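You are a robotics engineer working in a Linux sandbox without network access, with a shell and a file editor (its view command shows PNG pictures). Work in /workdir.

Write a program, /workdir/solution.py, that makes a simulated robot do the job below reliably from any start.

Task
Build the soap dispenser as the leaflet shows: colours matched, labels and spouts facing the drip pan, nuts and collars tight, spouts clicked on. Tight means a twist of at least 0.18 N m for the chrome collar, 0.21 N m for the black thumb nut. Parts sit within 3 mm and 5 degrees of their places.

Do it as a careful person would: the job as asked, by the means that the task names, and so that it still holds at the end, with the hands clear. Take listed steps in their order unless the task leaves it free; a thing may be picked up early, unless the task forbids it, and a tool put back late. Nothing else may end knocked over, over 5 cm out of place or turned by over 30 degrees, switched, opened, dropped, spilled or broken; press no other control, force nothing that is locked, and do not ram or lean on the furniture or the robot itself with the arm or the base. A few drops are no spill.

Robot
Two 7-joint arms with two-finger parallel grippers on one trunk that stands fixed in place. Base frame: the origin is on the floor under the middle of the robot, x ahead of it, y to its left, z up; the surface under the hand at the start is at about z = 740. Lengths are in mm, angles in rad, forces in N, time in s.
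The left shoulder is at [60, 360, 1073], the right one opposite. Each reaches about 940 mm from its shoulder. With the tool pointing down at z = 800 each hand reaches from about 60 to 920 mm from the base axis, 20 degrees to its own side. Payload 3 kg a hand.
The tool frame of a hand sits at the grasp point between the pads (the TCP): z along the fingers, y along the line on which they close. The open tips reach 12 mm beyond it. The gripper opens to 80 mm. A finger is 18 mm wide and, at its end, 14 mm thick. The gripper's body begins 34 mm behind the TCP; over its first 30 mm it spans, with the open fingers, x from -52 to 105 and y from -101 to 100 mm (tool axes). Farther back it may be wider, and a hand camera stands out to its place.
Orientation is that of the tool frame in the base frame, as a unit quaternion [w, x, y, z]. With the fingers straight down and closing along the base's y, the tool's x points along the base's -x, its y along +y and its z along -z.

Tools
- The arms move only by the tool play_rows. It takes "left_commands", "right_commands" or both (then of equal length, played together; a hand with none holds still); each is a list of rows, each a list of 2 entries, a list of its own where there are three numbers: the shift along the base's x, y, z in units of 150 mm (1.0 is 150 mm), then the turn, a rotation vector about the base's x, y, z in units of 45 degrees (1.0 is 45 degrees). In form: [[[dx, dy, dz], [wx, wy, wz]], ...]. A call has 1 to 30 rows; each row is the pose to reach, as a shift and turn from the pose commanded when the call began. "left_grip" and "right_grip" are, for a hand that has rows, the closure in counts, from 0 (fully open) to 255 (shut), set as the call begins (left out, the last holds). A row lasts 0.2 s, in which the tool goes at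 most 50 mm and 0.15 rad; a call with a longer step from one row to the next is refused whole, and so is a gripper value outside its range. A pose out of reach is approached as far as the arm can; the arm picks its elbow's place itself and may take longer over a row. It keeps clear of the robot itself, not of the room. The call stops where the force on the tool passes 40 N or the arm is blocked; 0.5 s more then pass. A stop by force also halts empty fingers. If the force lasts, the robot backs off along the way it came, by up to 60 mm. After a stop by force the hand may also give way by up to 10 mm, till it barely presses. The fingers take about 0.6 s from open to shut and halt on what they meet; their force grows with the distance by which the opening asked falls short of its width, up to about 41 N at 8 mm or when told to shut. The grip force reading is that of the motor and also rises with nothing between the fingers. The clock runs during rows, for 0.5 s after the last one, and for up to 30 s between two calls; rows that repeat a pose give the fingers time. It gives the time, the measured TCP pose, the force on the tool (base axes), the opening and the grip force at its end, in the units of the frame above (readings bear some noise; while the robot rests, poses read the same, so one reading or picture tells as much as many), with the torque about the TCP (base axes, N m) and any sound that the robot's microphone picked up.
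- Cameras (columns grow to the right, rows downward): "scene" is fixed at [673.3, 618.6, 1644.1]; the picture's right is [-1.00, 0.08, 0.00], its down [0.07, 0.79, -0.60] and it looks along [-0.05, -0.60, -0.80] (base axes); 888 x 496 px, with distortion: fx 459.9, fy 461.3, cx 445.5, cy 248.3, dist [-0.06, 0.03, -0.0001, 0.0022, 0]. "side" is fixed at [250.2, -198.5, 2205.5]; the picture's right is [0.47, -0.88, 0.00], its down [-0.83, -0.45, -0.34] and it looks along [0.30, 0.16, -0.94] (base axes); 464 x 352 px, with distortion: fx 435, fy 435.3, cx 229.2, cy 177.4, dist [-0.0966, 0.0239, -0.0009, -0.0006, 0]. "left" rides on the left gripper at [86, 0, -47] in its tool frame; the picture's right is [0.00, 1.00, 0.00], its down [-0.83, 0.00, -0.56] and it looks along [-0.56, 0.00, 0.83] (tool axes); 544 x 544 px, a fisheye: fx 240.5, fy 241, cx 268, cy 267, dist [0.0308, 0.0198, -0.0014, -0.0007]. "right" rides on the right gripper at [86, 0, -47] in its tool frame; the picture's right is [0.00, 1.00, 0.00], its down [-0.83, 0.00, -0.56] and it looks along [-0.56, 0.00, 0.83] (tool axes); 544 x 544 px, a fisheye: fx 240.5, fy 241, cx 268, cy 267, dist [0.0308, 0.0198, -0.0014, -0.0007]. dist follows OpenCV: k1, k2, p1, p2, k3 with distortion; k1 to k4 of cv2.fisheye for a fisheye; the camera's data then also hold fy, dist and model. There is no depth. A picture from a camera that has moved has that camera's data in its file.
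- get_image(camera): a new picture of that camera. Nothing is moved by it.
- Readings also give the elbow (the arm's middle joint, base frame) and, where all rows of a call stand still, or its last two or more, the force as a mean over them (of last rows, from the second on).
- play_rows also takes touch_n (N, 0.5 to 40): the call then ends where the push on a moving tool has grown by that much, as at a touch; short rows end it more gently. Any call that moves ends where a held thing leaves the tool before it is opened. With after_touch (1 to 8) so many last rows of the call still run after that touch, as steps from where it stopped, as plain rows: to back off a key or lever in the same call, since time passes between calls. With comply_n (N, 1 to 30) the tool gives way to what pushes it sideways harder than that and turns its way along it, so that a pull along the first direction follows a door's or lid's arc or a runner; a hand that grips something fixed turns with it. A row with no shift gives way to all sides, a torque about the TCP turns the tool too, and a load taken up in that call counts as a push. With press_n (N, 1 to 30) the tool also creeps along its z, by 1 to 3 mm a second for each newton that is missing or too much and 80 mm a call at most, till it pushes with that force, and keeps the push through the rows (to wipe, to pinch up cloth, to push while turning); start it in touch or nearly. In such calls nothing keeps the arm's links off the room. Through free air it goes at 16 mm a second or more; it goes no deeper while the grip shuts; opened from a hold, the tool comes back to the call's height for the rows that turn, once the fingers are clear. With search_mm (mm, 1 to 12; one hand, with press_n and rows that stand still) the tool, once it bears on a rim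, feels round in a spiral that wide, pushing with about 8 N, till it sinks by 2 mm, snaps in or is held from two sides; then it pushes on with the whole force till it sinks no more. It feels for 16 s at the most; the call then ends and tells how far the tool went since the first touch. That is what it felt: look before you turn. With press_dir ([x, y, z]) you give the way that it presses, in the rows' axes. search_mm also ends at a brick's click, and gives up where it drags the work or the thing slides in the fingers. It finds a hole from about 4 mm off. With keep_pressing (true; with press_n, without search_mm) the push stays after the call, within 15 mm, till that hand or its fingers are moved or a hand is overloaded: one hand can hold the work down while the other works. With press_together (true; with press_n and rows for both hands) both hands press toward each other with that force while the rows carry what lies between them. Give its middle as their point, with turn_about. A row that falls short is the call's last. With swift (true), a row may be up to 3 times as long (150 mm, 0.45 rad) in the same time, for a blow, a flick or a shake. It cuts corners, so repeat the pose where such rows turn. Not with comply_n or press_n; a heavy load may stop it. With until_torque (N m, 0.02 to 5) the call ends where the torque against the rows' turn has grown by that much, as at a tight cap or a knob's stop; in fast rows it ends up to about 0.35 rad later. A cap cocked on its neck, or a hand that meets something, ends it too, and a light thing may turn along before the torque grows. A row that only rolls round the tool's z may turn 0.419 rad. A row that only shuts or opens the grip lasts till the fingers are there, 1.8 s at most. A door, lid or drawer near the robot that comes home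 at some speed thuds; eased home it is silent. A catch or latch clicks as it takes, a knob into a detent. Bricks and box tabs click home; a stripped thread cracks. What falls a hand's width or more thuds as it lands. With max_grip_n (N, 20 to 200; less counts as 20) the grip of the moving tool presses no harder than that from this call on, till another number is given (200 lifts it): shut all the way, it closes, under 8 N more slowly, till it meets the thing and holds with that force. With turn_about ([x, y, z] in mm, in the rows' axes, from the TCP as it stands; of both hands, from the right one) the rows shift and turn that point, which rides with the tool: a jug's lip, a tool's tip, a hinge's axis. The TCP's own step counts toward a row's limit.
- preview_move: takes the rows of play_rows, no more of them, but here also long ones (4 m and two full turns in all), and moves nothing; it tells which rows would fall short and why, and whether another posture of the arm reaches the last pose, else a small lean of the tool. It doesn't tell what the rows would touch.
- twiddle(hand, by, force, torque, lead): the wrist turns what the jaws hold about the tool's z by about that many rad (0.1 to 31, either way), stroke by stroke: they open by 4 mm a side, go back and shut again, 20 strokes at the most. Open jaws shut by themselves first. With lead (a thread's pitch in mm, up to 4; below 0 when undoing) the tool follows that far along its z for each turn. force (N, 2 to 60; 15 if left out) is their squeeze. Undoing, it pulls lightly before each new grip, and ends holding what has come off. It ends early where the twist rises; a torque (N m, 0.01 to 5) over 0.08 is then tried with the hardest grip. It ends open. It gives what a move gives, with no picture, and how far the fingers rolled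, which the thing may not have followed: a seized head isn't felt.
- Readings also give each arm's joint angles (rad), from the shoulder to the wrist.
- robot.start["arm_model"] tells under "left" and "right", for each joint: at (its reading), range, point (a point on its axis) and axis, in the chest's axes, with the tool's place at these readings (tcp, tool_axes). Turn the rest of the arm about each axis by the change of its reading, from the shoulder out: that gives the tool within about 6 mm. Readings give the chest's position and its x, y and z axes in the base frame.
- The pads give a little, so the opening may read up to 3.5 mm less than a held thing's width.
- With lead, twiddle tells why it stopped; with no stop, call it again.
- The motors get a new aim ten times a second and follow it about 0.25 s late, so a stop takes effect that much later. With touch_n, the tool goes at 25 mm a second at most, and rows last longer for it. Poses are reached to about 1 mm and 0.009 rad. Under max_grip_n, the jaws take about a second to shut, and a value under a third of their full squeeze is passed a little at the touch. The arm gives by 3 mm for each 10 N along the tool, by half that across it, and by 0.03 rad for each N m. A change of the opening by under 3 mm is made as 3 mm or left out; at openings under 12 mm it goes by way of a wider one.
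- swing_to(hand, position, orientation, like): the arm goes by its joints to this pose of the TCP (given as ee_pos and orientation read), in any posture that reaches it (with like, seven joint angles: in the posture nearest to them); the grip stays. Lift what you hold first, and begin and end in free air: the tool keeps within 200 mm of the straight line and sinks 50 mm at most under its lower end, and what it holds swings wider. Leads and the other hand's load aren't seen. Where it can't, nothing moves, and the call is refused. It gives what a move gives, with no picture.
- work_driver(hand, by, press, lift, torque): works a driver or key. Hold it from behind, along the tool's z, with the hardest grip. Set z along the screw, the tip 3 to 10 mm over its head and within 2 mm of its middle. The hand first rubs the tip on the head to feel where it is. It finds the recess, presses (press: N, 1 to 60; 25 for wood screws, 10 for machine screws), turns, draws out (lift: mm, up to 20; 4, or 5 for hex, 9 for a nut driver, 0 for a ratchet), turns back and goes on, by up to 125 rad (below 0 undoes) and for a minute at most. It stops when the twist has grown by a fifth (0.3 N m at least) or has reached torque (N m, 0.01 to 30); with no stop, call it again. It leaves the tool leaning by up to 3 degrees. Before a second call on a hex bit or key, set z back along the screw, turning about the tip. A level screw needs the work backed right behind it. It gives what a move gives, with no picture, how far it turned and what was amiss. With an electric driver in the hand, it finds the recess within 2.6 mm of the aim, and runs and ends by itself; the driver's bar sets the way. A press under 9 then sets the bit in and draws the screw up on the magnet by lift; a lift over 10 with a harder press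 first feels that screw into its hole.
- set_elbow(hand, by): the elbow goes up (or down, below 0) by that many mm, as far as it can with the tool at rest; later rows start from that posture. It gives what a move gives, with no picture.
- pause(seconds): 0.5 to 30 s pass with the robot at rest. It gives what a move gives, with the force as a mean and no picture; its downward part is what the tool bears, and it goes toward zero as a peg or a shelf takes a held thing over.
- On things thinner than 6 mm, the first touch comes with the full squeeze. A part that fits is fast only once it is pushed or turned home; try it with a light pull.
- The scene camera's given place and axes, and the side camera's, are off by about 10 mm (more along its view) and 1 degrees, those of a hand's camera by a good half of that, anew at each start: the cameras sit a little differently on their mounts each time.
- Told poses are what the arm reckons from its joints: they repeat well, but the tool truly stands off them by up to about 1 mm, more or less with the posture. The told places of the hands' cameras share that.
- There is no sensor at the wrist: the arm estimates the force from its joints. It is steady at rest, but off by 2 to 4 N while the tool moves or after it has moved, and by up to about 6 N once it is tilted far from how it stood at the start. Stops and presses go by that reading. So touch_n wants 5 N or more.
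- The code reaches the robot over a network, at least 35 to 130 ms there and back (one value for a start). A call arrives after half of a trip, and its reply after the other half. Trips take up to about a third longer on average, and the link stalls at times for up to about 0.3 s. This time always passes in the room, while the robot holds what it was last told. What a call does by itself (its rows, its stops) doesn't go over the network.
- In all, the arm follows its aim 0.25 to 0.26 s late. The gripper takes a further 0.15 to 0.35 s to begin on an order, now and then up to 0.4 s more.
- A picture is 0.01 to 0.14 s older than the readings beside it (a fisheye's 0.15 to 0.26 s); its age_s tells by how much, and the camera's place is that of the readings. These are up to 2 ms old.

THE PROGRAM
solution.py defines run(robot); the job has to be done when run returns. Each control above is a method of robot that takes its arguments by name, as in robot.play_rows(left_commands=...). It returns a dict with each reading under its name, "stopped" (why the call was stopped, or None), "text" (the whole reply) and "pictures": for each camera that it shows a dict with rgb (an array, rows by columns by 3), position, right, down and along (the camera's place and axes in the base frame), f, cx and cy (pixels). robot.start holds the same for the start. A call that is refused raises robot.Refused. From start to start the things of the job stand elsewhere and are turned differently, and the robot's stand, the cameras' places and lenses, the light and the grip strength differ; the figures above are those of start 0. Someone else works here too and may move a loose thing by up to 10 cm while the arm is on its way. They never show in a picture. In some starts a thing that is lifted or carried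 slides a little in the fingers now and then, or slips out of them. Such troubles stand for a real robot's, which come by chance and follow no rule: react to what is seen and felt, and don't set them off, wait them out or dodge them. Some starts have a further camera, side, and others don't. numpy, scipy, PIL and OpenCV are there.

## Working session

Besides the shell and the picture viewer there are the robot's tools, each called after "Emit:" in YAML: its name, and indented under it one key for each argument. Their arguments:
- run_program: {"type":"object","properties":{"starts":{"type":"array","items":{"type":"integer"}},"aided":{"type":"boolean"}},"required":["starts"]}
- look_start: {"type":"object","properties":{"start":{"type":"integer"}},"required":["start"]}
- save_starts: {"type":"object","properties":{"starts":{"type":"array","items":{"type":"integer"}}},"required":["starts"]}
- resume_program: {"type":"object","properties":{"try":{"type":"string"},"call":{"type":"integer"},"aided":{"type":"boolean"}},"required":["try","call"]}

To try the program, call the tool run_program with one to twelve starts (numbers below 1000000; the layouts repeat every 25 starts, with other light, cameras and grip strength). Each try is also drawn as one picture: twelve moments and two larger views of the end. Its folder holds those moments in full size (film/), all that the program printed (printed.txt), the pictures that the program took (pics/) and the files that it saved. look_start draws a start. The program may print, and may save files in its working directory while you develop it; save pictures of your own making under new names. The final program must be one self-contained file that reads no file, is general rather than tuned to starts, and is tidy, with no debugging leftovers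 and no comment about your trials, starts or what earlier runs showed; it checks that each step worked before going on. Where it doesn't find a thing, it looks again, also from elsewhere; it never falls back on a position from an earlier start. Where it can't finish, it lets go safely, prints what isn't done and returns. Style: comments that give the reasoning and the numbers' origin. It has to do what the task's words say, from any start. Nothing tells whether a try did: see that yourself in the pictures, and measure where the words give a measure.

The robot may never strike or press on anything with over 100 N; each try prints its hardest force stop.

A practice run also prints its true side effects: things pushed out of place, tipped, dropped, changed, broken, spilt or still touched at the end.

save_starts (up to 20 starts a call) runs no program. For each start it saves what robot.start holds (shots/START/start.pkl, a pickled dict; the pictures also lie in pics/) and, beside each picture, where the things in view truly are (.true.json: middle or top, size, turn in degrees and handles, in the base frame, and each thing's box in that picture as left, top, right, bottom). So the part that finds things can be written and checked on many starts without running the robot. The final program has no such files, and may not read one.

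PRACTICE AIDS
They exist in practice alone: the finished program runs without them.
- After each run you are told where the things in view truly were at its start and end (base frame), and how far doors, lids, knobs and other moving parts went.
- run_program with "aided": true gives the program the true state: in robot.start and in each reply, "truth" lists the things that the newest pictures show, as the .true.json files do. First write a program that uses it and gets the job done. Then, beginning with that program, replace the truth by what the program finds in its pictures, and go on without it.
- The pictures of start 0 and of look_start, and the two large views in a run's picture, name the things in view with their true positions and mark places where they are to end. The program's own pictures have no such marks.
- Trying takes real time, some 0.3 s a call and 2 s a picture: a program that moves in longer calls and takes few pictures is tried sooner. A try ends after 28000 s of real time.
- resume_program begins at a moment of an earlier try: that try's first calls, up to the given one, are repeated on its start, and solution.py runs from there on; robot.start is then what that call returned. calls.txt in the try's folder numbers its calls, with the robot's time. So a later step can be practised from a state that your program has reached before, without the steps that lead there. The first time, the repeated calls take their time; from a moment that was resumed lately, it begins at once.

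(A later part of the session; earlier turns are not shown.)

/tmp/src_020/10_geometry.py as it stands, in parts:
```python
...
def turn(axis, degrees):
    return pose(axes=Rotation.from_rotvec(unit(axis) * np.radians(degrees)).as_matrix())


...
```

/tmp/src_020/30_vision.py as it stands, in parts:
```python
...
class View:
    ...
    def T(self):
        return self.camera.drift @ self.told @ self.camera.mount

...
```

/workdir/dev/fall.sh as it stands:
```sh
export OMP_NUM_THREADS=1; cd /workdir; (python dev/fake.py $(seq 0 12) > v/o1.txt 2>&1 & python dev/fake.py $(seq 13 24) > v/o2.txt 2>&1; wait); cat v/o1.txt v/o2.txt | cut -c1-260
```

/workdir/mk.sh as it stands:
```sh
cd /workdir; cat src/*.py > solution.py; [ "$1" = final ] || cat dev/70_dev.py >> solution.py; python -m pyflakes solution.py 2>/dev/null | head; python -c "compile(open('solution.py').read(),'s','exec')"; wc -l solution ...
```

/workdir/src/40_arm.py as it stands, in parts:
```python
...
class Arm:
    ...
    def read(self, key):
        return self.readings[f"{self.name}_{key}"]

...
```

```bash
cd /workdir && cat dev/fake.py
```

```text
# kinematic stand-in: checks row limits, code paths and clearances; no vision
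import sys,os; os.chdir('/workdir')
exec(open('/workdir/dev/env.py').read().replace('[1-5]*','[1-6]*'))
class Fake:
    class Refused(Exception): pass
    def __init__(s,i):
        s.start=pickle.load(open(f'shots/{i}/start.pkl','rb')); s.rd={k:v for k,v in s.start.items() if k.startswith(('left','right'))}; s.t=0; s.n=0; s.worst=(1e3,); s.turned=0; s.rng=np.random.default_rng(i)
    def play_rows(s,**k):
        h='left' if 'left_commands' in k else 'right'; arm=s.job.arms[h=='right']; A=arm.told; prev=A; rows=k[h+'_commands']; assert len(rows)<=30; s.n+=1; s.t+=.6+.2*len(rows); stopped=None; heard=''
        fr=sys._getframe(2); names=[]
        frames=[]
        while fr: names.append(fr.f_code.co_name); frames.append(fr); fr=fr.f_back
        gap=s.rd[h+'_finger_gap']
        if h+'_grip' in k: gap=80*(1-k[h+'_grip']/255); gap=arm.width-.5 if gap<1 else gap; s.t+=.5*(len(rows)==1)
        w=s.job.world; sol=w.solids() if w.mat.T is not None and 'travel' in names else None
        for d,r in rows:
            T=pose(A[:3,3]+150*np.array(d),screw(np.r_[0,0,0,np.array(r)*np.pi/4])[:3,:3]@A[:3,:3]); mm,dg=apart(prev,T)
            if mm>50 or dg>(24 if 'tighten' in names and 'travel' not in names else 8.59): print('STEP',mm,dg,names[:4])
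            l,g,_=arm.posture(T)
            if (l<2 or g<10) and w.mat.T is not None: print('REACH %.1f %.1f'%(l,g),T[:3,3].round(),names[:4]); break
            if sol is not None:
                P=place(T,hand_solids(gap).skin(12))
                if arm.part: P=np.r_[P,place(T@arm.hold,arm.part.kind.skin[::7])]
                s.worst=min(s.worst,(float(round(sol.distance(P).min(),1)),s.n,names[2:4]))
            prev=T
        if 'touch_n' in k and 'lower' in names and ('set_down' in names or 'insert' in names) and fr_enough(sys._getframe(2))>5: T=raised(T,7); stopped='touch'
        if 'snap' in names: heard='snap'
        if names[1]=='rake' and 'touch_n' in k:
            p=[f.f_locals['part'] for f in frames if f.f_code.co_name=='rake'][0]; a,b=(place(S@arm.hold,(0,0,-90))[:2] for S in (A,T)); c=p.T[:2,3]+s.rng.normal(0,1.5,2)
            for u in np.linspace(0,1,80):
                q=a+(b-a)*u; d=c-q
                if np.linalg.norm(d)<14.25: c=q+unit(.6*unit(d)+.4*unit(d+.0*(b-a)))*14.25
            p.T=about(np.r_[c,0],turn(Z,s.rng.normal(0,15)))@shift(*(c-p.T[:2,3]),0)@p.T; s.ev.append('rake*(%.0f,%.0f)'%(c[0],c[1]-w.base.T[1,3]))
        j=list(s.rd[h+'_joint angles']); 
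        if 'tighten' in names and k.get(h+'_grip',255)<250 and 'travel' not in names:
            p=[f.f_locals['part'] for f in frames if f.f_code.co_name=='tighten'][0]; th=THREADS[p.kind.name]
            if p.turned>360*th.sink/th.pitch-200: j[6]-=arm.side*.012
        q=Rotation.from_matrix(T[:3,:3]).as_quat(); s.rd.update({h+'_ee_pos':list(T[:3,3]),h+'_orientation':[q[3],*q[:3]],h+'_finger_gap':gap,h+'_joint angles':j,h+'_finger_force':20 if gap<79 else 0})
        return dict(s.rd,stopped=stopped,heard=heard)
def fr_enough(f): return f.f_locals.get('enough',0)
src=open('dev/p1.py').read(); exec(src[src.index('def desc'):src.index('def sim')])
def go(i):
    r=Fake(i); j=Job(r); r.job=j; w=j.world; c=pickle.load(open('dev/cal.pkl','rb'))[i]; rng=np.random.default_rng(i); t0=time.time(); ev=r.ev=[]
    def begin():
        w.mat.T=c['mat']
        for p,T in zip(w.parts,pickle.load(open(f'dev/w{i}.pkl','rb'))): p.T=T
        for f in w.flasks: f.T=f.T@turn(Z,90*rng.integers(4))
        for p in w.parts: p.faces=None
    def look(arm,T=None,gap=None):
        if T is not None: j.park(j.arms[arm is j.arms[0]]); j.travel(arm,T,gap,rest=2)
        r.t+=.3
    globals()['log']=lambda *a:None; j.look_round=lambda *a,**k:[]; j.begin=begin; j.look=look; w.refine=lambda p,T,*a:(1,T); w.evidence=lambda *a:1; j.inspect=lambda p,v=None:setattr(p,'inspected',True); w.refine_base=lambda v:(1,w.base.T); w.label_shares=lambda *a:np.array([[0,1.]]*4); j.confirm=j.review=lambda *a:None
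    pk=j.pick
    def pick(p,m): ev.append(p.kind.name[:3]+m.arm.name[0].upper()*1+'' +('' if m.final else '*')); pk(p,m)
    j.pick=pick
    def find(p):
        if p.T is None: p.T=p.last; globals()['G']=j.planner.grasps; print(i,p.name,why(w,j.planner,p,p.seat),[(q.name,q.middle.round()) for q in w.loose(p) if q.solids.distance(p.middle[None])[0]<200]); raise KeyError
    j.find=find
    if os.environ.get('V'):
        pl=j.planner.plan
        def plan(p,goal,aside=False,away=()):
            m=pl(p,goal,aside,away); print('plan',p.name,p.middle.round(),aside,m and (m.arm.name,desc(m.start@m.grasp),desc(m.to@m.grasp),m.final,m.to[:3,3].round(),round(m.cost,1))); return m
        j.planner.plan=plan
    try: j.build()
    except KeyError: pass
    except Trouble as e: print('STOP',e)
    print(i,'t %.0f calls %d cpu %.0f'%(r.t,r.n,time.time()-t0),r.worst,' '.join(e for e in ev if '*' in e),flush=True)
if __name__=='__main__':
    for a in sys.argv[1:]: go(int(a))
```

```bash
cd /workdir && python - <<'EOF'
s=open('dev/fake.py').read()
s=s.replace("    pk=j.pick\n","    w.refine_swivelled=lambda p,T,*a,**k:(1,T@turn(Z,4*(p in w.spouts and sys._getframe(2).f_code.co_name=='fit_in' and sys._getframe(1).f_code.co_name=='verify')))\n    pk=j.pick\n").replace("if (l<2 or g<10)","if (l<1 or g<10)")
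open('dev/fake.py','w').write(s)
EOF
time bash dev/fall.sh
```

```text
Still running in the background as job /tmp/bash_jobs.1000/98537bd5562e (pid 9026).
```

```bash
cat /tmp/bash_jobs.1000/98537bd5562e/stdout; cd /workdir; bash mk.sh
```

```text
0 t 991 calls 475 cpu 57 (9.2, 31, ['fit_in', 'advance']) barR* flaL* spoR* spoL*
1 t 960 calls 471 cpu 49 (9.2, 31, ['fit_in', 'advance']) barR* flaL* colR* spoR*
2 t 953 calls 463 cpu 49 (9.2, 30, ['fit_in', 'advance']) barR* colL* spoR*
3 t 959 calls 470 cpu 56 (5.8, 437, ['approach', 'advance']) spoR* barR* flaL* nutL*
4 t 1039 calls 506 cpu 51 (9.2, 31, ['fit_in', 'advance']) barR* flaL* nutL* colL* colL* spoR* spoR*
5 t 973 calls 474 cpu 51 (9.2, 31, ['fit_in', 'advance']) barR* flaL* colL* spoR*
6 t 992 calls 484 cpu 53 (8.3, 31, ['fit_in', 'advance']) barR* flaL* flaL* nutR* colL*
7 t 1021 calls 495 cpu 69 (7.7, 355, ['approach', 'advance']) barR* flaL* flaR* flaL* nutL* spoR*
8 t 1036 calls 502 cpu 56 (7.8, 270, ['advance', 'bring']) barR* flaL* flaL* rake*(804,-223) rake*(789,-241) colL* spoR* spoR*
9 t 996 calls 477 cpu 48 (9.2, 31, ['fit_in', 'advance']) barR* nutL* spoR* spoR*
10 t 1017 calls 500 cpu 56 (9.2, 31, ['fit_in', 'advance']) barR* flaL* nutL* nutL* colR* spoR* spoR*
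11 t 1011 calls 496 cpu 57 (7.1, 258, ['advance', 'bring']) panL* barR* rake*(786,-226) colR* spoR* spoR* spoR*
12 t 1015 calls 493 cpu 53 (9.2, 40, ['fit_in', 'advance']) griR* barR* flaL* flaL* colL* spoR*
13 t 960 calls 472 cpu 48 (9.2, 31, ['fit_in', 'advance']) barR* flaL* nutL* colL*
14 t 996 calls 482 cpu 65 (8.6, 52, ['fit_in', 'advance']) flaL* flaR* barR* spoR* flaL*
15 t 988 calls 479 cpu 52 (8.1, 441, ['set_down', 'advance']) barR* flaL* nutL* nutL* spoR*
16 t 1020 calls 495 cpu 51 (9.2, 31, ['fit_in', 'advance']) barR* flaL* nutL* colL* spoR* spoR*
17 t 934 calls 459 cpu 44 (8.5, 431, ['fit_in', 'advance']) barR* flaL* nutL*
18 t 994 calls 489 cpu 50 (8.6, 255, ['advance', 'bring']) barR* nutL* rake*(795,-237) rake*(776,-223) colL* colL* spoR*
19 t 999 calls 481 cpu 46 (7.8, 443, ['fit_in', 'advance']) barR* nutL* colL* colL* spoR*
20 t 909 calls 449 cpu 41 (9.2, 30, ['fit_in', 'advance']) barL* spoR*
21 t 1038 calls 506 cpu 49 (9.2, 31, ['fit_in', 'advance']) barR* flaL* nutL* rake*(808,-201) rake*(800,-226) rake*(775,-240) colL* colL* spoR*
22 t 959 calls 470 cpu 50 (6.3, 459, ['fit_in', 'advance']) barL* flaL* nutR* spoR*
23 t 1011 calls 494 cpu 55 (9.2, 31, ['fit_in', 'advance']) barR* flaL* flaL* nutL* colL* spoR*
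24 t 972 calls 473 cpu 50 (9.2, 31, ['fit_in', 'advance']) barR* spoR* nutL* colL*
2451 solution.py
```

Emit:
run_program:
  starts: [0,7,8,9,11,12,14,15,18,21,22,24]
  aided: true

```text
start 0: the program ran to its end; ended at 900 s after 483 calls; force stops 0; side effects: none; picture: runs/021_start0/film.png
truly, at the start (base frame, mm): white drip pan middle [623.0, -60.0, 755.0], turned -90.0 degrees; steel grid middle [674.0, -449.0, 758.0], turned -89.0 degrees; green flask middle [791.0, 227.0, 803.0], turned -113.0 degrees; green name tile middle [628.0, 285.0, 762.0], turned -90.0 degrees; white pump middle [858.0, -290.0, 812.0], turned -90.0 degrees; orange flask middle [853.0, 295.0, 803.0], turned -90.0 degrees; orange name tile middle [628.0, 145.0, 762.0], turned -90.0 degrees; white pump middle [858.0, -345.0, 812.0], turned -90.0 degrees; purple flask middle [785.0, 141.0, 803.0], turned 82.0 degrees; purple name tile middle [628.0, 215.0, 762.0], turned -90.0 degrees; white pump middle [858.0, -400.0, 812.0], turned -90.0 degrees; steel locking bar middle [871.0, -60.0, 762.0], turned -90.0 degrees; chrome collar middle [602.0, 357.0, 749.0], turned 118.0 degrees; green spout middle [576.0, -377.0, 749.0], turned -104.0 degrees; chrome collar middle [771.0, 309.0, 757.0], turned 61.0 degrees; orange spout middle [717.0, -270.0, 759.0], turned -57.0 degrees
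truly, at the end (base frame, mm): white drip pan middle [718.0, -60.0, 767.0], turned -90.0 degrees; steel grid middle [717.0, -59.0, 774.0], turned 90.0 degrees; green flask middle [787.0, 11.0, 815.0], turned -90.0 degrees; green name tile middle [753.0, 12.0, 774.0], turned -90.0 degrees; white pump middle [858.0, -290.0, 812.0], turned -90.0 degrees; orange flask middle [786.0, -60.0, 815.0], turned -90.0 degrees; orange name tile middle [752.0, -60.0, 774.0], turned -91.0 degrees; white pump middle [858.0, -345.0, 812.0], turned -90.0 degrees; purple flask middle [786.0, -132.0, 815.0], turned -91.0 degrees; purple name tile middle [752.0, -131.0, 774.0], turned -91.0 degrees; white pump middle [858.0, -400.0, 812.0], turned -90.0 degrees; steel locking bar middle [786.0, -60.0, 853.0], turned 90.0 degrees; chrome collar middle [602.0, 357.0, 749.0], turned 118.0 degrees; green spout middle [576.0, -377.0, 749.0], turned -104.0 degrees; chrome collar middle [771.0, 309.0, 757.0], turned 61.0 degrees; orange spout middle [717.0, -270.0, 759.0], turned -57.0 degrees
321|621 nut: it is not where it was
457|861 nut: -36.25397922242621 is not a number from -31.4159 to 31.4159
462|872 nut: -36.25397922242621 is not a number from -31.4159 to 31.4159
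466|876 nut: -36.25397922242621 is not a number from -31.4159 to 31.4159
470|881 nut: -36.25397922242621 is not a number from -31.4159 to 31.4159
474|885 nut: -36.25397922242621 is not a number from -31.4159 to 31.4159
478|890 nut: -36.25397922242621 is not a number from -31.4159 to 31.4159
482|894 nut: -36.25397922242621 is not a number from -31.4159 to 31.4159
482|894 Stopped: the nut could not be put in its place.
483|900 Not done: pump, pump, pump, green spout, orange spout, purple spout, nut, collar, collar, collar.
t 900 calls 483 pics 75 wall 1861 cpu 93

start 7: the program ran to its end; ended at 943 s after 508 calls; force stops 0; side effects: none; picture: runs/021_start7/film.png
truly, at the start (base frame, mm): white drip pan middle [623.0, -10.0, 755.0], turned -90.0 degrees; steel grid middle [594.0, -354.0, 758.0], turned 86.0 degrees; green flask middle [768.0, 214.0, 803.0], turned 51.0 degrees; green name tile middle [628.0, 335.0, 762.0], turned -90.0 degrees; white pump middle [858.0, -240.0, 812.0], turned -90.0 degrees; orange flask middle [732.0, 440.0, 764.0], turned 36.0 degrees; orange name tile middle [628.0, 195.0, 762.0], turned -90.0 degrees; white pump middle [858.0, -295.0, 812.0], turned -90.0 degrees; purple flask middle [889.0, 188.0, 803.0], turned -163.0 degrees; purple name tile middle [628.0, 265.0, 762.0], turned -90.0 degrees; white pump middle [858.0, -350.0, 812.0], turned -90.0 degrees; steel locking bar middle [871.0, -10.0, 762.0], turned -90.0 degrees; chrome collar middle [779.0, 344.0, 757.0], turned -95.0 degrees; green spout middle [606.0, -221.0, 759.0], turned 75.0 degrees; chrome collar middle [774.0, 414.0, 749.0], turned -98.0 degrees; orange spout middle [776.0, -218.0, 759.0], turned -92.0 degrees
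truly, at the end (base frame, mm): white drip pan middle [714.0, -11.0, 767.0], turned -90.0 degrees; steel grid middle [714.0, -12.0, 774.0], turned 89.0 degrees; green flask middle [784.0, 61.0, 815.0], turned -90.0 degrees; green name tile middle [749.0, 61.0, 774.0], turned -90.0 degrees; white pump middle [858.0, -240.0, 812.0], turned -90.0 degrees; orange flask middle [783.0, -11.0, 815.0], turned -89.0 degrees; orange name tile middle [749.0, -11.0, 774.0], turned -90.0 degrees; white pump middle [858.0, -295.0, 812.0], turned -90.0 degrees; purple flask middle [783.0, -83.0, 815.0], turned -92.0 degrees; purple name tile middle [748.0, -83.0, 774.0], turned -90.0 degrees; white pump middle [858.0, -350.0, 812.0], turned -90.0 degrees; steel locking bar middle [784.0, -10.0, 853.0], turned -90.0 degrees; chrome collar middle [779.0, 344.0, 757.0], turned -95.0 degrees; green spout middle [606.0, -221.0, 759.0], turned 75.0 degrees; chrome collar middle [774.0, 414.0, 749.0], turned -98.0 degrees; orange spout middle [776.0, -218.0, 759.0], turned -92.0 degrees
477|899 nut: -36.25397922242621 is not a number from -31.4159 to 31.4159
482|910 nut: -36.25397922242621 is not a number from -31.4159 to 31.4159
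486|914 nut: -36.25397922242621 is not a number from -31.4159 to 31.4159
490|919 nut: -36.25397922242621 is not a number from -31.4159 to 31.4159
494|923 nut: -36.25397922242621 is not a number from -31.4159 to 31.4159
498|927 nut: -36.25397922242621 is not a number from -31.4159 to 31.4159
502|932 nut: -36.25397922242621 is not a number from -31.4159 to 31.4159
506|936 nut: -36.25397922242621 is not a number from -31.4159 to 31.4159
506|936 Stopped: the nut could not be put in its place.
508|943 Not done: pump, pump, pump, green spout, orange spout, purple spout, nut, collar, collar, collar.
t 943 calls 508 pics 86 wall 1903 cpu 125

start 8: the program ran to its end; ended at 1522 s after 797 calls; force stops 0; side effects: none; picture: runs/021_start8/film.png
truly, at the start (base frame, mm): white drip pan middle [610.0, -3.0, 755.0], turned 99.0 degrees; steel grid middle [640.0, -410.0, 758.0], turned -66.0 degrees; green flask middle [853.0, 220.0, 803.0], turned -90.0 degrees; green name tile middle [628.0, 285.0, 762.0], turned -90.0 degrees; white pump middle [858.0, -290.0, 812.0], turned -90.0 degrees; orange flask middle [853.0, 295.0, 803.0], turned -90.0 degrees; orange name tile middle [628.0, 145.0, 762.0], turned -90.0 degrees; white pump middle [858.0, -345.0, 812.0], turned -90.0 degrees; purple flask middle [853.0, 145.0, 803.0], turned -90.0 degrees; purple name tile middle [628.0, 215.0, 762.0], turned -90.0 degrees; white pump middle [858.0, -400.0, 812.0], turned -90.0 degrees; steel locking bar middle [871.0, -60.0, 762.0], turned -90.0 degrees; chrome collar middle [710.0, 288.0, 757.0], turned -147.0 degrees; green spout middle [882.0, -523.0, 751.0], turned 8.0 degrees; chrome collar middle [591.0, 155.0, 757.0], turned -22.0 degrees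; orange spout middle [822.0, -271.0, 759.0], turned -180.0 degrees
truly, at the end (base frame, mm): white drip pan middle [714.0, -59.0, 767.0], turned 90.0 degrees; steel grid middle [714.0, -60.0, 774.0], turned 90.0 degrees; green flask middle [784.0, 13.0, 815.0], turned -91.0 degrees; green name tile middle [749.0, 12.0, 774.0], turned -89.0 degrees; white pump middle [784.0, 12.0, 841.0], turned -63.0 degrees; orange flask middle [784.0, -60.0, 815.0], turned -91.0 degrees; orange name tile middle [749.0, -60.0, 774.0], turned -90.0 degrees; white pump middle [784.0, -60.0, 841.0], turned -61.0 degrees; purple flask middle [784.0, -132.0, 815.0], turned -90.0 degrees; purple name tile middle [749.0, -132.0, 774.0], turned -90.0 degrees; white pump middle [784.0, -132.0, 841.0], turned -78.0 degrees; steel locking bar middle [784.0, -60.0, 853.0], turned 90.0 degrees; chrome collar middle [784.0, -60.0, 868.0], turned 169.0 degrees; green spout middle [761.0, 13.0, 903.0], turned -90.0 degrees; chrome collar middle [784.0, -132.0, 868.0], turned -41.0 degrees; orange spout middle [761.0, -60.0, 903.0], turned -89.0 degrees
797|1522 The dispenser is built.
t 1522 calls 797 pics 127 wall 2939 cpu 134

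start 9: the program ran to its end; ended at 666 s after 356 calls; force stops 1, the hardest at 40 N; side effects: none; picture: runs/021_start9/film.png
truly, at the start (base frame, mm): white drip pan middle [623.0, -10.0, 755.0], turned -90.0 degrees; steel grid middle [615.0, -264.0, 758.0], turned -81.0 degrees; green flask middle [674.0, 218.0, 803.0], turned 81.0 degrees; green name tile middle [628.0, 335.0, 762.0], turned -90.0 degrees; white pump middle [858.0, -240.0, 812.0], turned -90.0 degrees; orange flask middle [853.0, 345.0, 803.0], turned -90.0 degrees; orange name tile middle [628.0, 195.0, 762.0], turned -90.0 degrees; white pump middle [858.0, -295.0, 812.0], turned -90.0 degrees; purple flask middle [853.0, 195.0, 803.0], turned -90.0 degrees; purple name tile middle [628.0, 265.0, 762.0], turned -90.0 degrees; white pump middle [858.0, -350.0, 812.0], turned -90.0 degrees; steel locking bar middle [871.0, -10.0, 762.0], turned -90.0 degrees; chrome collar middle [643.0, 405.0, 749.0], turned -18.0 degrees; green spout middle [678.0, -420.0, 749.0], turned 11.0 degrees; chrome collar middle [876.0, 262.0, 757.0], turned 159.0 degrees; orange spout middle [711.0, -204.0, 759.0], turned -75.0 degrees
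truly, at the end (base frame, mm): white drip pan middle [714.0, -6.0, 767.0], turned -90.0 degrees; steel grid middle [715.0, -6.0, 774.0], turned -90.0 degrees; green flask middle [783.0, 65.0, 815.0], turned -90.0 degrees; green name tile middle [749.0, 66.0, 774.0], turned -90.0 degrees; white pump middle [858.0, -240.0, 812.0], turned -90.0 degrees; orange flask middle [783.0, -6.0, 815.0], turned -90.0 degrees; orange name tile middle [748.0, -6.0, 774.0], turned -90.0 degrees; white pump middle [858.0, -295.0, 812.0], turned -90.0 degrees; purple flask middle [783.0, -78.0, 815.0], turned -90.0 degrees; purple name tile middle [748.0, -78.0, 774.0], turned -90.0 degrees; white pump middle [858.0, -350.0, 812.0], turned -90.0 degrees; steel locking bar middle [783.0, -7.0, 853.0], turned -90.0 degrees; chrome collar middle [643.0, 405.0, 749.0], turned -18.0 degrees; green spout middle [678.0, -420.0, 749.0], turned 11.0 degrees; chrome collar middle [876.0, 262.0, 757.0], turned 159.0 degrees; orange spout middle [711.0, -204.0, 759.0], turned -75.0 degrees
325|619 nut: -36.25397922242621 is not a number from -31.4159 to 31.4159
330|630 nut: -36.25397922242621 is not a number from -31.4159 to 31.4159
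334|635 nut: -36.25397922242621 is not a number from -31.4159 to 31.4159
338|640 nut: -36.25397922242621 is not a number from -31.4159 to 31.4159
342|645 nut: -36.25397922242621 is not a number from -31.4159 to 31.4159
346|650 nut: -36.25397922242621 is not a number from -31.4159 to 31.4159
350|654 nut: -36.25397922242621 is not a number from -31.4159 to 31.4159
354|659 nut: -36.25397922242621 is not a number from -31.4159 to 31.4159
354|659 Stopped: the nut could not be put in its place.
356|666 Not done: pump, pump, pump, green spout, orange spout, purple spout, nut, nut, collar, collar, collar.
t 666 calls 356 pics 62 wall 1463 cpu 81

start 11: the program ran to its end; ended at 1726 s after 922 calls; force stops 1, the hardest at 40 N; side effects: none; picture: runs/021_start11/film.png
truly, at the start (base frame, mm): white drip pan middle [581.0, -32.0, 754.0], turned 85.0 degrees; steel grid middle [604.0, -291.0, 758.0], turned -70.0 degrees; green flask middle [853.0, 220.0, 803.0], turned -90.0 degrees; green name tile middle [628.0, 285.0, 762.0], turned -90.0 degrees; white pump middle [858.0, -290.0, 812.0], turned -90.0 degrees; orange flask middle [779.0, 224.0, 803.0], turned -171.0 degrees; orange name tile middle [628.0, 145.0, 762.0], turned -90.0 degrees; white pump middle [858.0, -345.0, 812.0], turned -90.0 degrees; purple flask middle [878.0, 144.0, 803.0], turned 115.0 degrees; purple name tile middle [628.0, 215.0, 762.0], turned -90.0 degrees; white pump middle [858.0, -400.0, 812.0], turned -90.0 degrees; steel locking bar middle [871.0, -60.0, 762.0], turned -90.0 degrees; chrome collar middle [693.0, 302.0, 757.0], turned 106.0 degrees; green spout middle [868.0, -513.0, 751.0], turned -85.0 degrees; chrome collar middle [583.0, 151.0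, 755.0], turned -65.0 degrees; orange spout middle [813.0, -266.0, 759.0], turned 178.0 degrees
truly, at the end (base frame, mm): white drip pan middle [718.0, -58.0, 767.0], turned 90.0 degrees; steel grid middle [718.0, -59.0, 774.0], turned 90.0 degrees; green flask middle [787.0, 14.0, 815.0], turned -91.0 degrees; green name tile middle [751.0, 14.0, 774.0], turned -90.0 degrees; white pump middle [786.0, 15.0, 841.0], turned -67.0 degrees; orange flask middle [787.0, -58.0, 815.0], turned -90.0 degrees; orange name tile middle [751.0, -57.0, 774.0], turned -90.0 degrees; white pump middle [787.0, -58.0, 841.0], turned -73.0 degrees; purple flask middle [786.0, -130.0, 815.0], turned -91.0 degrees; purple name tile middle [752.0, -129.0, 774.0], turned -90.0 degrees; white pump middle [786.0, -130.0, 841.0], turned 180.0 degrees; steel locking bar middle [787.0, -58.0, 853.0], turned 90.0 degrees; chrome collar middle [787.0, 14.0, 868.0], turned -42.0 degrees; green spout middle [764.0, 14.0, 903.0], turned -89.0 degrees; chrome collar middle [786.0, -130.0, 868.0], turned -89.0 degrees; orange spout middle [764.0, -57.0, 903.0], turned -91.0 degrees
510|973 pump: the jaws shut to 8.1 mm, not 8
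601|1126 collar: it does not go in
853|1586 orange spout: it slipped out of the fingers
922|1726 The dispenser is built.
t 1726 calls 922 pics 136 wall 3480 cpu 148

start 12: the program ran to its end; ended at 391 s after 199 calls; force stops 0; side effects: none; picture: runs/021_start12/film.png
truly, at the start (base frame, mm): white drip pan middle [602.0, -149.0, 755.0], turned -93.0 degrees; steel grid middle [855.0, -511.0, 756.0], turned 175.0 degrees; green flask middle [853.0, 170.0, 803.0], turned -90.0 degrees; green name tile middle [628.0, 235.0, 762.0], turned -90.0 degrees; white pump middle [858.0, -340.0, 812.0], turned -90.0 degrees; orange flask middle [853.0, 245.0, 803.0], turned -90.0 degrees; orange name tile middle [628.0, 95.0, 762.0], turned -90.0 degrees; white pump middle [858.0, -395.0, 812.0], turned -90.0 degrees; purple flask middle [944.0, 180.0, 799.0], turned 59.0 degrees; purple name tile middle [628.0, 165.0, 762.0], turned -90.0 degrees; white pump middle [858.0, -450.0, 812.0], turned -90.0 degrees; steel locking bar middle [871.0, -110.0, 762.0], turned -90.0 degrees; chrome collar middle [762.0, 204.0, 757.0], turned 62.0 degrees; green spout middle [718.0, -494.0, 759.0], turned -19.0 degrees; chrome collar middle [702.0, 253.0, 757.0], turned -89.0 degrees; orange spout middle [651.0, -328.0, 759.0], turned -115.0 degrees
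truly, at the end (base frame, mm): white drip pan middle [714.0, -110.0, 767.0], turned -90.0 degrees; steel grid middle [715.0, -110.0, 774.0], turned -89.0 degrees; green flask middle [783.0, -38.0, 815.0], turned -90.0 degrees; green name tile middle [748.0, -38.0, 774.0], turned -89.0 degrees; white pump middle [858.0, -340.0, 812.0], turned -90.0 degrees; orange flask middle [783.0, -110.0, 815.0], turned -90.0 degrees; orange name tile middle [749.0, -110.0, 774.0], turned -90.0 degrees; white pump middle [858.0, -395.0, 812.0], turned -90.0 degrees; purple flask middle [944.0, 180.0, 799.0], turned 59.0 degrees; purple name tile middle [748.0, -182.0, 774.0], turned -91.0 degrees; white pump middle [858.0, -450.0, 812.0], turned -90.0 degrees; steel locking bar middle [636.0, -97.0, 750.0], turned 90.0 degrees; chrome collar middle [762.0, 204.0, 757.0], turned 62.0 degrees; green spout middle [718.0, -494.0, 759.0], turned -19.0 degrees; chrome collar middle [702.0, 253.0, 757.0], turned -89.0 degrees; orange spout middle [651.0, -328.0, 759.0], turned -115.0 degrees
198|384 purple flask: no camera can get a view of it
198|384 purple flask: no camera can get a view of it
198|384 purple flask: no camera can get a view of it
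198|384 purple flask: no camera can get a view of it
198|384 purple flask: no camera can get a view of it
198|384 purple flask: no camera can get a view of it
198|384 purple flask: no camera can get a view of it
198|384 purple flask: no camera can get a view of it
198|384 Stopped: the purple flask could not be put in its place.
199|391 Not done: bar, pump, pump, pump, purple flask, green spout, orange spout, purple spout, nut, nut, collar, collar, collar.
t 391 calls 199 pics 51 wall 920 cpu 98

start 14: the program ran to its end; ended at 1448 s after 767 calls; force stops 0; side effects: none; picture: runs/021_start14/film.png
truly, at the start (base frame, mm): white drip pan middle [634.0, -10.0, 755.0], turned -91.0 degrees; steel grid middle [631.0, -290.0, 758.0], turned 86.0 degrees; green flask middle [610.0, 367.0, 795.0], turned -67.0 degrees; green name tile middle [628.0, 285.0, 762.0], turned -90.0 degrees; white pump middle [858.0, -290.0, 812.0], turned -90.0 degrees; orange flask middle [898.0, 291.0, 803.0], turned -136.0 degrees; orange name tile middle [628.0, 145.0, 762.0], turned -90.0 degrees; white pump middle [858.0, -345.0, 812.0], turned -90.0 degrees; purple flask middle [865.0, 133.0, 803.0], turned -166.0 degrees; purple name tile middle [628.0, 215.0, 762.0], turned -90.0 degrees; white pump middle [858.0, -400.0, 812.0], turned -90.0 degrees; steel locking bar middle [871.0, -60.0, 762.0], turned -90.0 degrees; chrome collar middle [708.0, 214.0, 757.0], turned 56.0 degrees; green spout middle [772.0, -502.0, 751.0], turned 167.0 degrees; chrome collar middle [790.0, 212.0, 757.0], turned -78.0 degrees; orange spout middle [803.0, -289.0, 759.0], turned -1.0 degrees
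truly, at the end (base frame, mm): white drip pan middle [714.0, -60.0, 767.0], turned -90.0 degrees; steel grid middle [714.0, -61.0, 774.0], turned 90.0 degrees; green flask middle [784.0, 12.0, 815.0], turned -91.0 degrees; green name tile middle [749.0, 12.0, 774.0], turned -90.0 degrees; white pump middle [784.0, 11.0, 841.0], turned -61.0 degrees; orange flask middle [783.0, -60.0, 815.0], turned -90.0 degrees; orange name tile middle [749.0, -60.0, 774.0], turned -90.0 degrees; white pump middle [783.0, -61.0, 841.0], turned -75.0 degrees; purple flask middle [783.0, -132.0, 815.0], turned -91.0 degrees; purple name tile middle [749.0, -132.0, 774.0], turned -91.0 degrees; white pump middle [783.0, -132.0, 841.0], turned -77.0 degrees; steel locking bar middle [783.0, -60.0, 853.0], turned 90.0 degrees; chrome collar middle [783.0, -60.0, 868.0], turned 29.0 degrees; green spout middle [761.0, 12.0, 903.0], turned -89.0 degrees; chrome collar middle [783.0, -132.0, 868.0], turned -121.0 degrees; orange spout middle [760.0, -61.0, 903.0], turned -88.0 degrees
155|326 green flask: it slipped out of the fingers
290|557 orange flask: it does not go in
767|1448 The dispenser is built.
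t 1448 calls 767 pics 132 wall 2681 cpu 143

start 15: the program ran to its end; ended at 1678 s after 863 calls; force stops 0; side effects: none; picture: runs/021_start15/film.png
truly, at the start (base frame, mm): white drip pan middle [621.0, -55.0, 755.0], turned 83.0 degrees; steel grid middle [611.0, -440.0, 758.0], turned -100.0 degrees; green flask middle [673.0, 121.0, 803.0], turned 167.0 degrees; green name tile middle [628.0, 235.0, 762.0], turned -90.0 degrees; white pump middle [858.0, -340.0, 812.0], turned -90.0 degrees; orange flask middle [735.0, 234.0, 803.0], turned -82.0 degrees; orange name tile middle [628.0, 95.0, 762.0], turned -90.0 degrees; white pump middle [858.0, -395.0, 812.0], turned -90.0 degrees; purple flask middle [883.0, 97.0, 803.0], turned -163.0 degrees; purple name tile middle [628.0, 165.0, 762.0], turned -90.0 degrees; white pump middle [858.0, -450.0, 812.0], turned -90.0 degrees; steel locking bar middle [871.0, -110.0, 762.0], turned -90.0 degrees; chrome collar middle [590.0, 165.0, 757.0], turned -149.0 degrees; green spout middle [815.0, -534.0, 751.0], turned 92.0 degrees; chrome collar middle [673.0, 257.0, 757.0], turned -91.0 degrees; orange spout middle [788.0, -325.0, 759.0], turned 151.0 degrees
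truly, at the end (base frame, mm): white drip pan middle [715.0, -107.0, 767.0], turned 89.0 degrees; steel grid middle [716.0, -108.0, 779.0], turned -91.0 degrees; green flask middle [785.0, -37.0, 815.0], turned -91.0 degrees; green name tile middle [751.0, -37.0, 774.0], turned -90.0 degrees; white pump middle [785.0, -36.0, 841.0], turned -63.0 degrees; orange flask middle [784.0, -108.0, 815.0], turned -91.0 degrees; orange name tile middle [750.0, -108.0, 774.0], turned -90.0 degrees; white pump middle [785.0, -109.0, 841.0], turned -76.0 degrees; purple flask middle [784.0, -180.0, 815.0], turned -91.0 degrees; purple name tile middle [749.0, -180.0, 774.0], turned -91.0 degrees; white pump middle [784.0, -181.0, 841.0], turned -78.0 degrees; steel locking bar middle [786.0, -109.0, 853.0], turned 89.0 degrees; chrome collar middle [784.0, -108.0, 868.0], turned -165.0 degrees; green spout middle [762.0, -37.0, 903.0], turned -90.0 degrees; chrome collar middle [785.0, -37.0, 868.0], turned -124.0 degrees; orange spout middle [762.0, -108.0, 902.0], turned -91.0 degrees
294|581 purple flask: it does not go in
333|666 bar: it slipped out of the fingers
352|704 bar: the hand met something on its way down
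509|993 nut: it is not where it was
863|1678 The dispenser is built.
t 1678 calls 863 pics 161 wall 3004 cpu 158

start 18: the program ran to its end; ended at 801 s after 532 calls; force stops 0; side effects: none; picture: runs/021_start18/film.png
truly, at the start (base frame, mm): white drip pan middle [607.0, -160.0, 755.0], turned 75.0 degrees; steel grid middle [649.0, -387.0, 758.0], turned 179.0 degrees; green flask middle [796.0, 158.0, 803.0], turned 14.0 degrees; green name tile middle [628.0, 235.0, 762.0], turned -90.0 degrees; white pump middle [858.0, -340.0, 812.0], turned -90.0 degrees; orange flask middle [885.0, 237.0, 803.0], turned -173.0 degrees; orange name tile middle [628.0, 95.0, 762.0], turned -90.0 degrees; white pump middle [858.0, -395.0, 812.0], turned -90.0 degrees; purple flask middle [882.0, 94.0, 803.0], turned 51.0 degrees; purple name tile middle [628.0, 165.0, 762.0], turned -90.0 degrees; white pump middle [858.0, -450.0, 812.0], turned -90.0 degrees; steel locking bar middle [871.0, -110.0, 762.0], turned -90.0 degrees; chrome collar middle [700.0, 276.0, 757.0], turned 108.0 degrees; green spout middle [651.0, -486.0, 759.0], turned -90.0 degrees; chrome collar middle [762.0, 286.0, 755.0], turned 88.0 degrees; orange spout middle [750.0, -325.0, 759.0], turned -90.0 degrees
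truly, at the end (base frame, mm): white drip pan middle [714.0, -105.0, 770.0], turned 90.0 degrees; steel grid middle [650.0, -388.0, 758.0], turned 178.0 degrees; green flask middle [796.0, 158.0, 803.0], turned 14.0 degrees; green name tile middle [628.0, 235.0, 762.0], turned -90.0 degrees; white pump middle [858.0, -340.0, 812.0], turned -90.0 degrees; orange flask middle [885.0, 237.0, 803.0], turned -173.0 degrees; orange name tile middle [628.0, 95.0, 762.0], turned -90.0 degrees; white pump middle [858.0, -395.0, 812.0], turned -90.0 degrees; purple flask middle [882.0, 94.0, 803.0], turned 51.0 degrees; purple name tile middle [628.0, 165.0, 762.0], turned -90.0 degrees; white pump middle [858.0, -450.0, 812.0], turned -90.0 degrees; steel locking bar middle [871.0, -110.0, 762.0], turned -90.0 degrees; chrome collar middle [700.0, 276.0, 757.0], turned 108.0 degrees; green spout middle [651.0, -486.0, 759.0], turned -90.0 degrees; chrome collar middle [762.0, 287.0, 755.0], turned 88.0 degrees; orange spout middle [750.0, -325.0, 759.0], turned -90.0 degrees
80|166 grid: its place is not as it was seen before
145|254 grid: it does not go in
210|346 grid: it does not go in
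275|437 grid: it does not go in
339|527 grid: it does not go in
403|616 grid: it does not go in
467|704 grid: it does not go in
531|794 grid: it does not go in
531|794 Stopped: the grid could not be put in its place.
532|801 Not done: bar, green tile, orange tile, purple tile, pump, pump, pump, green flask, orange flask, purple flask, grid, green spout, orange spout, purple spout, nut, nut, collar, collar, collar.
t 801 calls 532 pics 77 wall 1784 cpu 81

start 21: the program ran to its end; ended at 938 s after 381 calls; force stops 0; side effects: none; picture: runs/021_start21/film.png
truly, at the start (base frame, mm): white drip pan middle [623.0, -60.0, 755.0], turned -90.0 degrees; steel grid middle [647.0, -311.0, 758.0], turned 87.0 degrees; green flask middle [886.0, 196.0, 803.0], turned -61.0 degrees; green name tile middle [628.0, 285.0, 762.0], turned -90.0 degrees; white pump middle [858.0, -290.0, 812.0], turned -90.0 degrees; orange flask middle [853.0, 295.0, 803.0], turned -90.0 degrees; orange name tile middle [628.0, 145.0, 762.0], turned -90.0 degrees; white pump middle [858.0, -345.0, 812.0], turned -90.0 degrees; purple flask middle [941.0, 279.0, 799.0], turned 151.0 degrees; purple name tile middle [628.0, 215.0, 762.0], turned -90.0 degrees; white pump middle [858.0, -400.0, 812.0], turned -90.0 degrees; steel locking bar middle [871.0, -60.0, 762.0], turned -90.0 degrees; chrome collar middle [746.0, 341.0, 754.0], turned -118.0 degrees; green spout middle [760.0, -513.0, 751.0], turned 68.0 degrees; chrome collar middle [751.0, 237.0, 757.0], turned 122.0 degrees; orange spout middle [856.0, -242.0, 759.0], turned 104.0 degrees
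truly, at the end (base frame, mm): white drip pan middle [713.0, -60.0, 767.0], turned -90.0 degrees; steel grid middle [713.0, -61.0, 774.0], turned 90.0 degrees; green flask middle [864.0, -8.0, 778.0], turned 92.0 degrees; green name tile middle [748.0, 12.0, 774.0], turned -89.0 degrees; white pump middle [858.0, -290.0, 812.0], turned -90.0 degrees; orange flask middle [853.0, 295.0, 803.0], turned -90.0 degrees; orange name tile middle [748.0, -60.0, 774.0], turned -90.0 degrees; white pump middle [858.0, -345.0, 812.0], turned -90.0 degrees; purple flask middle [941.0, 279.0, 799.0], turned 151.0 degrees; purple name tile middle [749.0, -132.0, 774.0], turned -90.0 degrees; white pump middle [858.0, -400.0, 812.0], turned -90.0 degrees; steel locking bar middle [635.0, -254.0, 750.0], turned 90.0 degrees; chrome collar middle [746.0, 342.0, 754.0], turned -118.0 degrees; green spout middle [760.0, -513.0, 751.0], turned 68.0 degrees; chrome collar middle [751.0, 237.0, 757.0], turned 122.0 degrees; orange spout middle [856.0, -242.0, 759.0], turned 104.0 degrees
137|266 green flask: it slipped out of the fingers
158|326 green flask: no hand can get at it
180|399 green flask: no hand can get at it
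203|473 green flask: no hand can get at it
226|548 green flask: no hand can get at it
280|684 green flask: no hand can get at it
301|757 green flask: it is not where it was
379|920 green flask: it is nowhere to be seen
379|920 Stopped: the green flask could not be put in its place.
381|938 Not done: bar, pump, pump, pump, green flask, orange flask, purple flask, green spout, orange spout, purple spout, nut, nut, collar, collar, collar.
t 938 calls 381 pics 134 wall 1598 cpu 226

start 22: the program ran to its end; ended at 1269 s after 664 calls; force stops 0; side effects: none; picture: runs/021_start22/film.png
truly, at the start (base frame, mm): white drip pan middle [623.0, 40.0, 755.0], turned -90.0 degrees; steel grid middle [635.0, -318.0, 758.0], turned -76.0 degrees; green flask middle [853.0, 320.0, 803.0], turned -90.0 degrees; green name tile middle [628.0, 385.0, 762.0], turned -90.0 degrees; white pump middle [858.0, -190.0, 812.0], turned -90.0 degrees; orange flask middle [801.0, 406.0, 803.0], turned -130.0 degrees; orange name tile middle [628.0, 245.0, 762.0], turned -90.0 degrees; white pump middle [858.0, -245.0, 812.0], turned -90.0 degrees; purple flask middle [853.0, 245.0, 803.0], turned -90.0 degrees; purple name tile middle [628.0, 315.0, 762.0], turned -90.0 degrees; white pump middle [858.0, -300.0, 812.0], turned -90.0 degrees; steel locking bar middle [871.0, 40.0, 762.0], turned -90.0 degrees; chrome collar middle [773.0, 250.0, 757.0], turned -90.0 degrees; green spout middle [739.0, -374.0, 751.0], turned 31.0 degrees; chrome collar middle [760.0, 312.0, 757.0], turned 52.0 degrees; orange spout middle [717.0, -183.0, 759.0], turned 96.0 degrees
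truly, at the end (base frame, mm): white drip pan middle [715.0, 39.0, 767.0], turned -90.0 degrees; steel grid middle [714.0, 39.0, 774.0], turned 90.0 degrees; green flask middle [784.0, 111.0, 815.0], turned -90.0 degrees; green name tile middle [750.0, 112.0, 774.0], turned -91.0 degrees; white pump middle [785.0, 111.0, 841.0], turned -76.0 degrees; orange flask middle [784.0, 40.0, 815.0], turned -90.0 degrees; orange name tile middle [749.0, 39.0, 774.0], turned -90.0 degrees; white pump middle [785.0, 39.0, 841.0], turned -73.0 degrees; purple flask middle [784.0, -33.0, 815.0], turned -91.0 degrees; purple name tile middle [749.0, -33.0, 774.0], turned -89.0 degrees; white pump middle [784.0, -32.0, 841.0], turned -64.0 degrees; steel locking bar middle [785.0, 39.0, 853.0], turned -90.0 degrees; chrome collar middle [784.0, -33.0, 868.0], turned -93.0 degrees; green spout middle [761.0, 110.0, 903.0], turned -88.0 degrees; chrome collar middle [784.0, 111.0, 868.0], turned 38.0 degrees; orange spout middle [761.0, 40.0, 904.0], turned -91.0 degrees
97|189 orange tile: it slipped out of the fingers
345|642 nut: the right hand did not get there (stopped in row 10 (right hand): the arm was blocked; the commanded pose is now the measured one)
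346|644 nut: the right hand did not get there (stopped in row 2 (right hand): the arm was blocked (forearm on something outside); the commanded pose is now the measured one)
347|645 nut: the right hand did not get there (stopped in row 2 (right hand): the arm was blocked (forearm on something outside); the commanded pose is now the measured one)
348|647 nut: the right hand did not get there (stopped in row 2 (right hand): the arm was blocked (forearm on something outside); the commanded pose is now the measured one)
349|649 nut: the right hand did not get there (stopped in row 1 (right hand): the arm was blocked (forearm on something outside); the commanded pose is now the measured one)
350|651 nut: the right hand did not get there (stopped in row 1 (right hand): the arm was blocked (forearm on something outside); the commanded pose is now the measured one)
664|1269 The dispenser is built.
t 1269 calls 664 pics 115 wall 2443 cpu 123

start 24: the program ran to its end; ended at 1314 s after 703 calls; force stops 0; side effects: none; picture: runs/021_start24/film.png
truly, at the start (base frame, mm): white drip pan middle [589.0, -59.0, 755.0], turned 89.0 degrees; steel grid middle [674.0, -347.0, 758.0], turned 158.0 degrees; green flask middle [705.0, 310.0, 803.0], turned 34.0 degrees; green name tile middle [628.0, 335.0, 762.0], turned -90.0 degrees; white pump middle [858.0, -240.0, 812.0], turned -90.0 degrees; orange flask middle [853.0, 345.0, 803.0], turned -90.0 degrees; orange name tile middle [628.0, 195.0, 762.0], turned -90.0 degrees; white pump middle [858.0, -295.0, 812.0], turned -90.0 degrees; purple flask middle [870.0, 184.0, 803.0], turned -165.0 degrees; purple name tile middle [628.0, 265.0, 762.0], turned -90.0 degrees; white pump middle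 [858.0, -350.0, 812.0], turned -90.0 degrees; steel locking bar middle [871.0, -10.0, 762.0], turned -90.0 degrees; chrome collar middle [773.0, 200.0, 757.0], turned -90.0 degrees; green spout middle [797.0, -415.0, 759.0], turned -1.0 degrees; chrome collar middle [792.0, 312.0, 757.0], turned -82.0 degrees; orange spout middle [789.0, -218.0, 759.0], turned -3.0 degrees
truly, at the end (base frame, mm): white drip pan middle [715.0, -10.0, 767.0], turned 90.0 degrees; steel grid middle [716.0, -10.0, 774.0], turned -90.0 degrees; green flask middle [785.0, 62.0, 815.0], turned -90.0 degrees; green name tile middle [750.0, 61.0, 774.0], turned -90.0 degrees; white pump middle [785.0, 62.0, 841.0], turned -77.0 degrees; orange flask middle [784.0, -11.0, 815.0], turned -91.0 degrees; orange name tile middle [750.0, -11.0, 774.0], turned -90.0 degrees; white pump middle [785.0, -11.0, 841.0], turned -62.0 degrees; purple flask middle [784.0, -83.0, 815.0], turned -91.0 degrees; purple name tile middle [750.0, -83.0, 774.0], turned -90.0 degrees; white pump middle [785.0, -83.0, 841.0], turned -76.0 degrees; steel locking bar middle [785.0, -11.0, 853.0], turned 90.0 degrees; chrome collar middle [784.0, -83.0, 868.0], turned -104.0 degrees; green spout middle [762.0, 62.0, 903.0], turned -89.0 degrees; chrome collar middle [785.0, 62.0, 868.0], turned -131.0 degrees; orange spout middle [761.0, -11.0, 903.0], turned -89.0 degrees
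222|401 bar: the hand met something on its way down
703|1314 The dispenser is built.
t 1314 calls 703 pics 117 wall 2503 cpu 118
```

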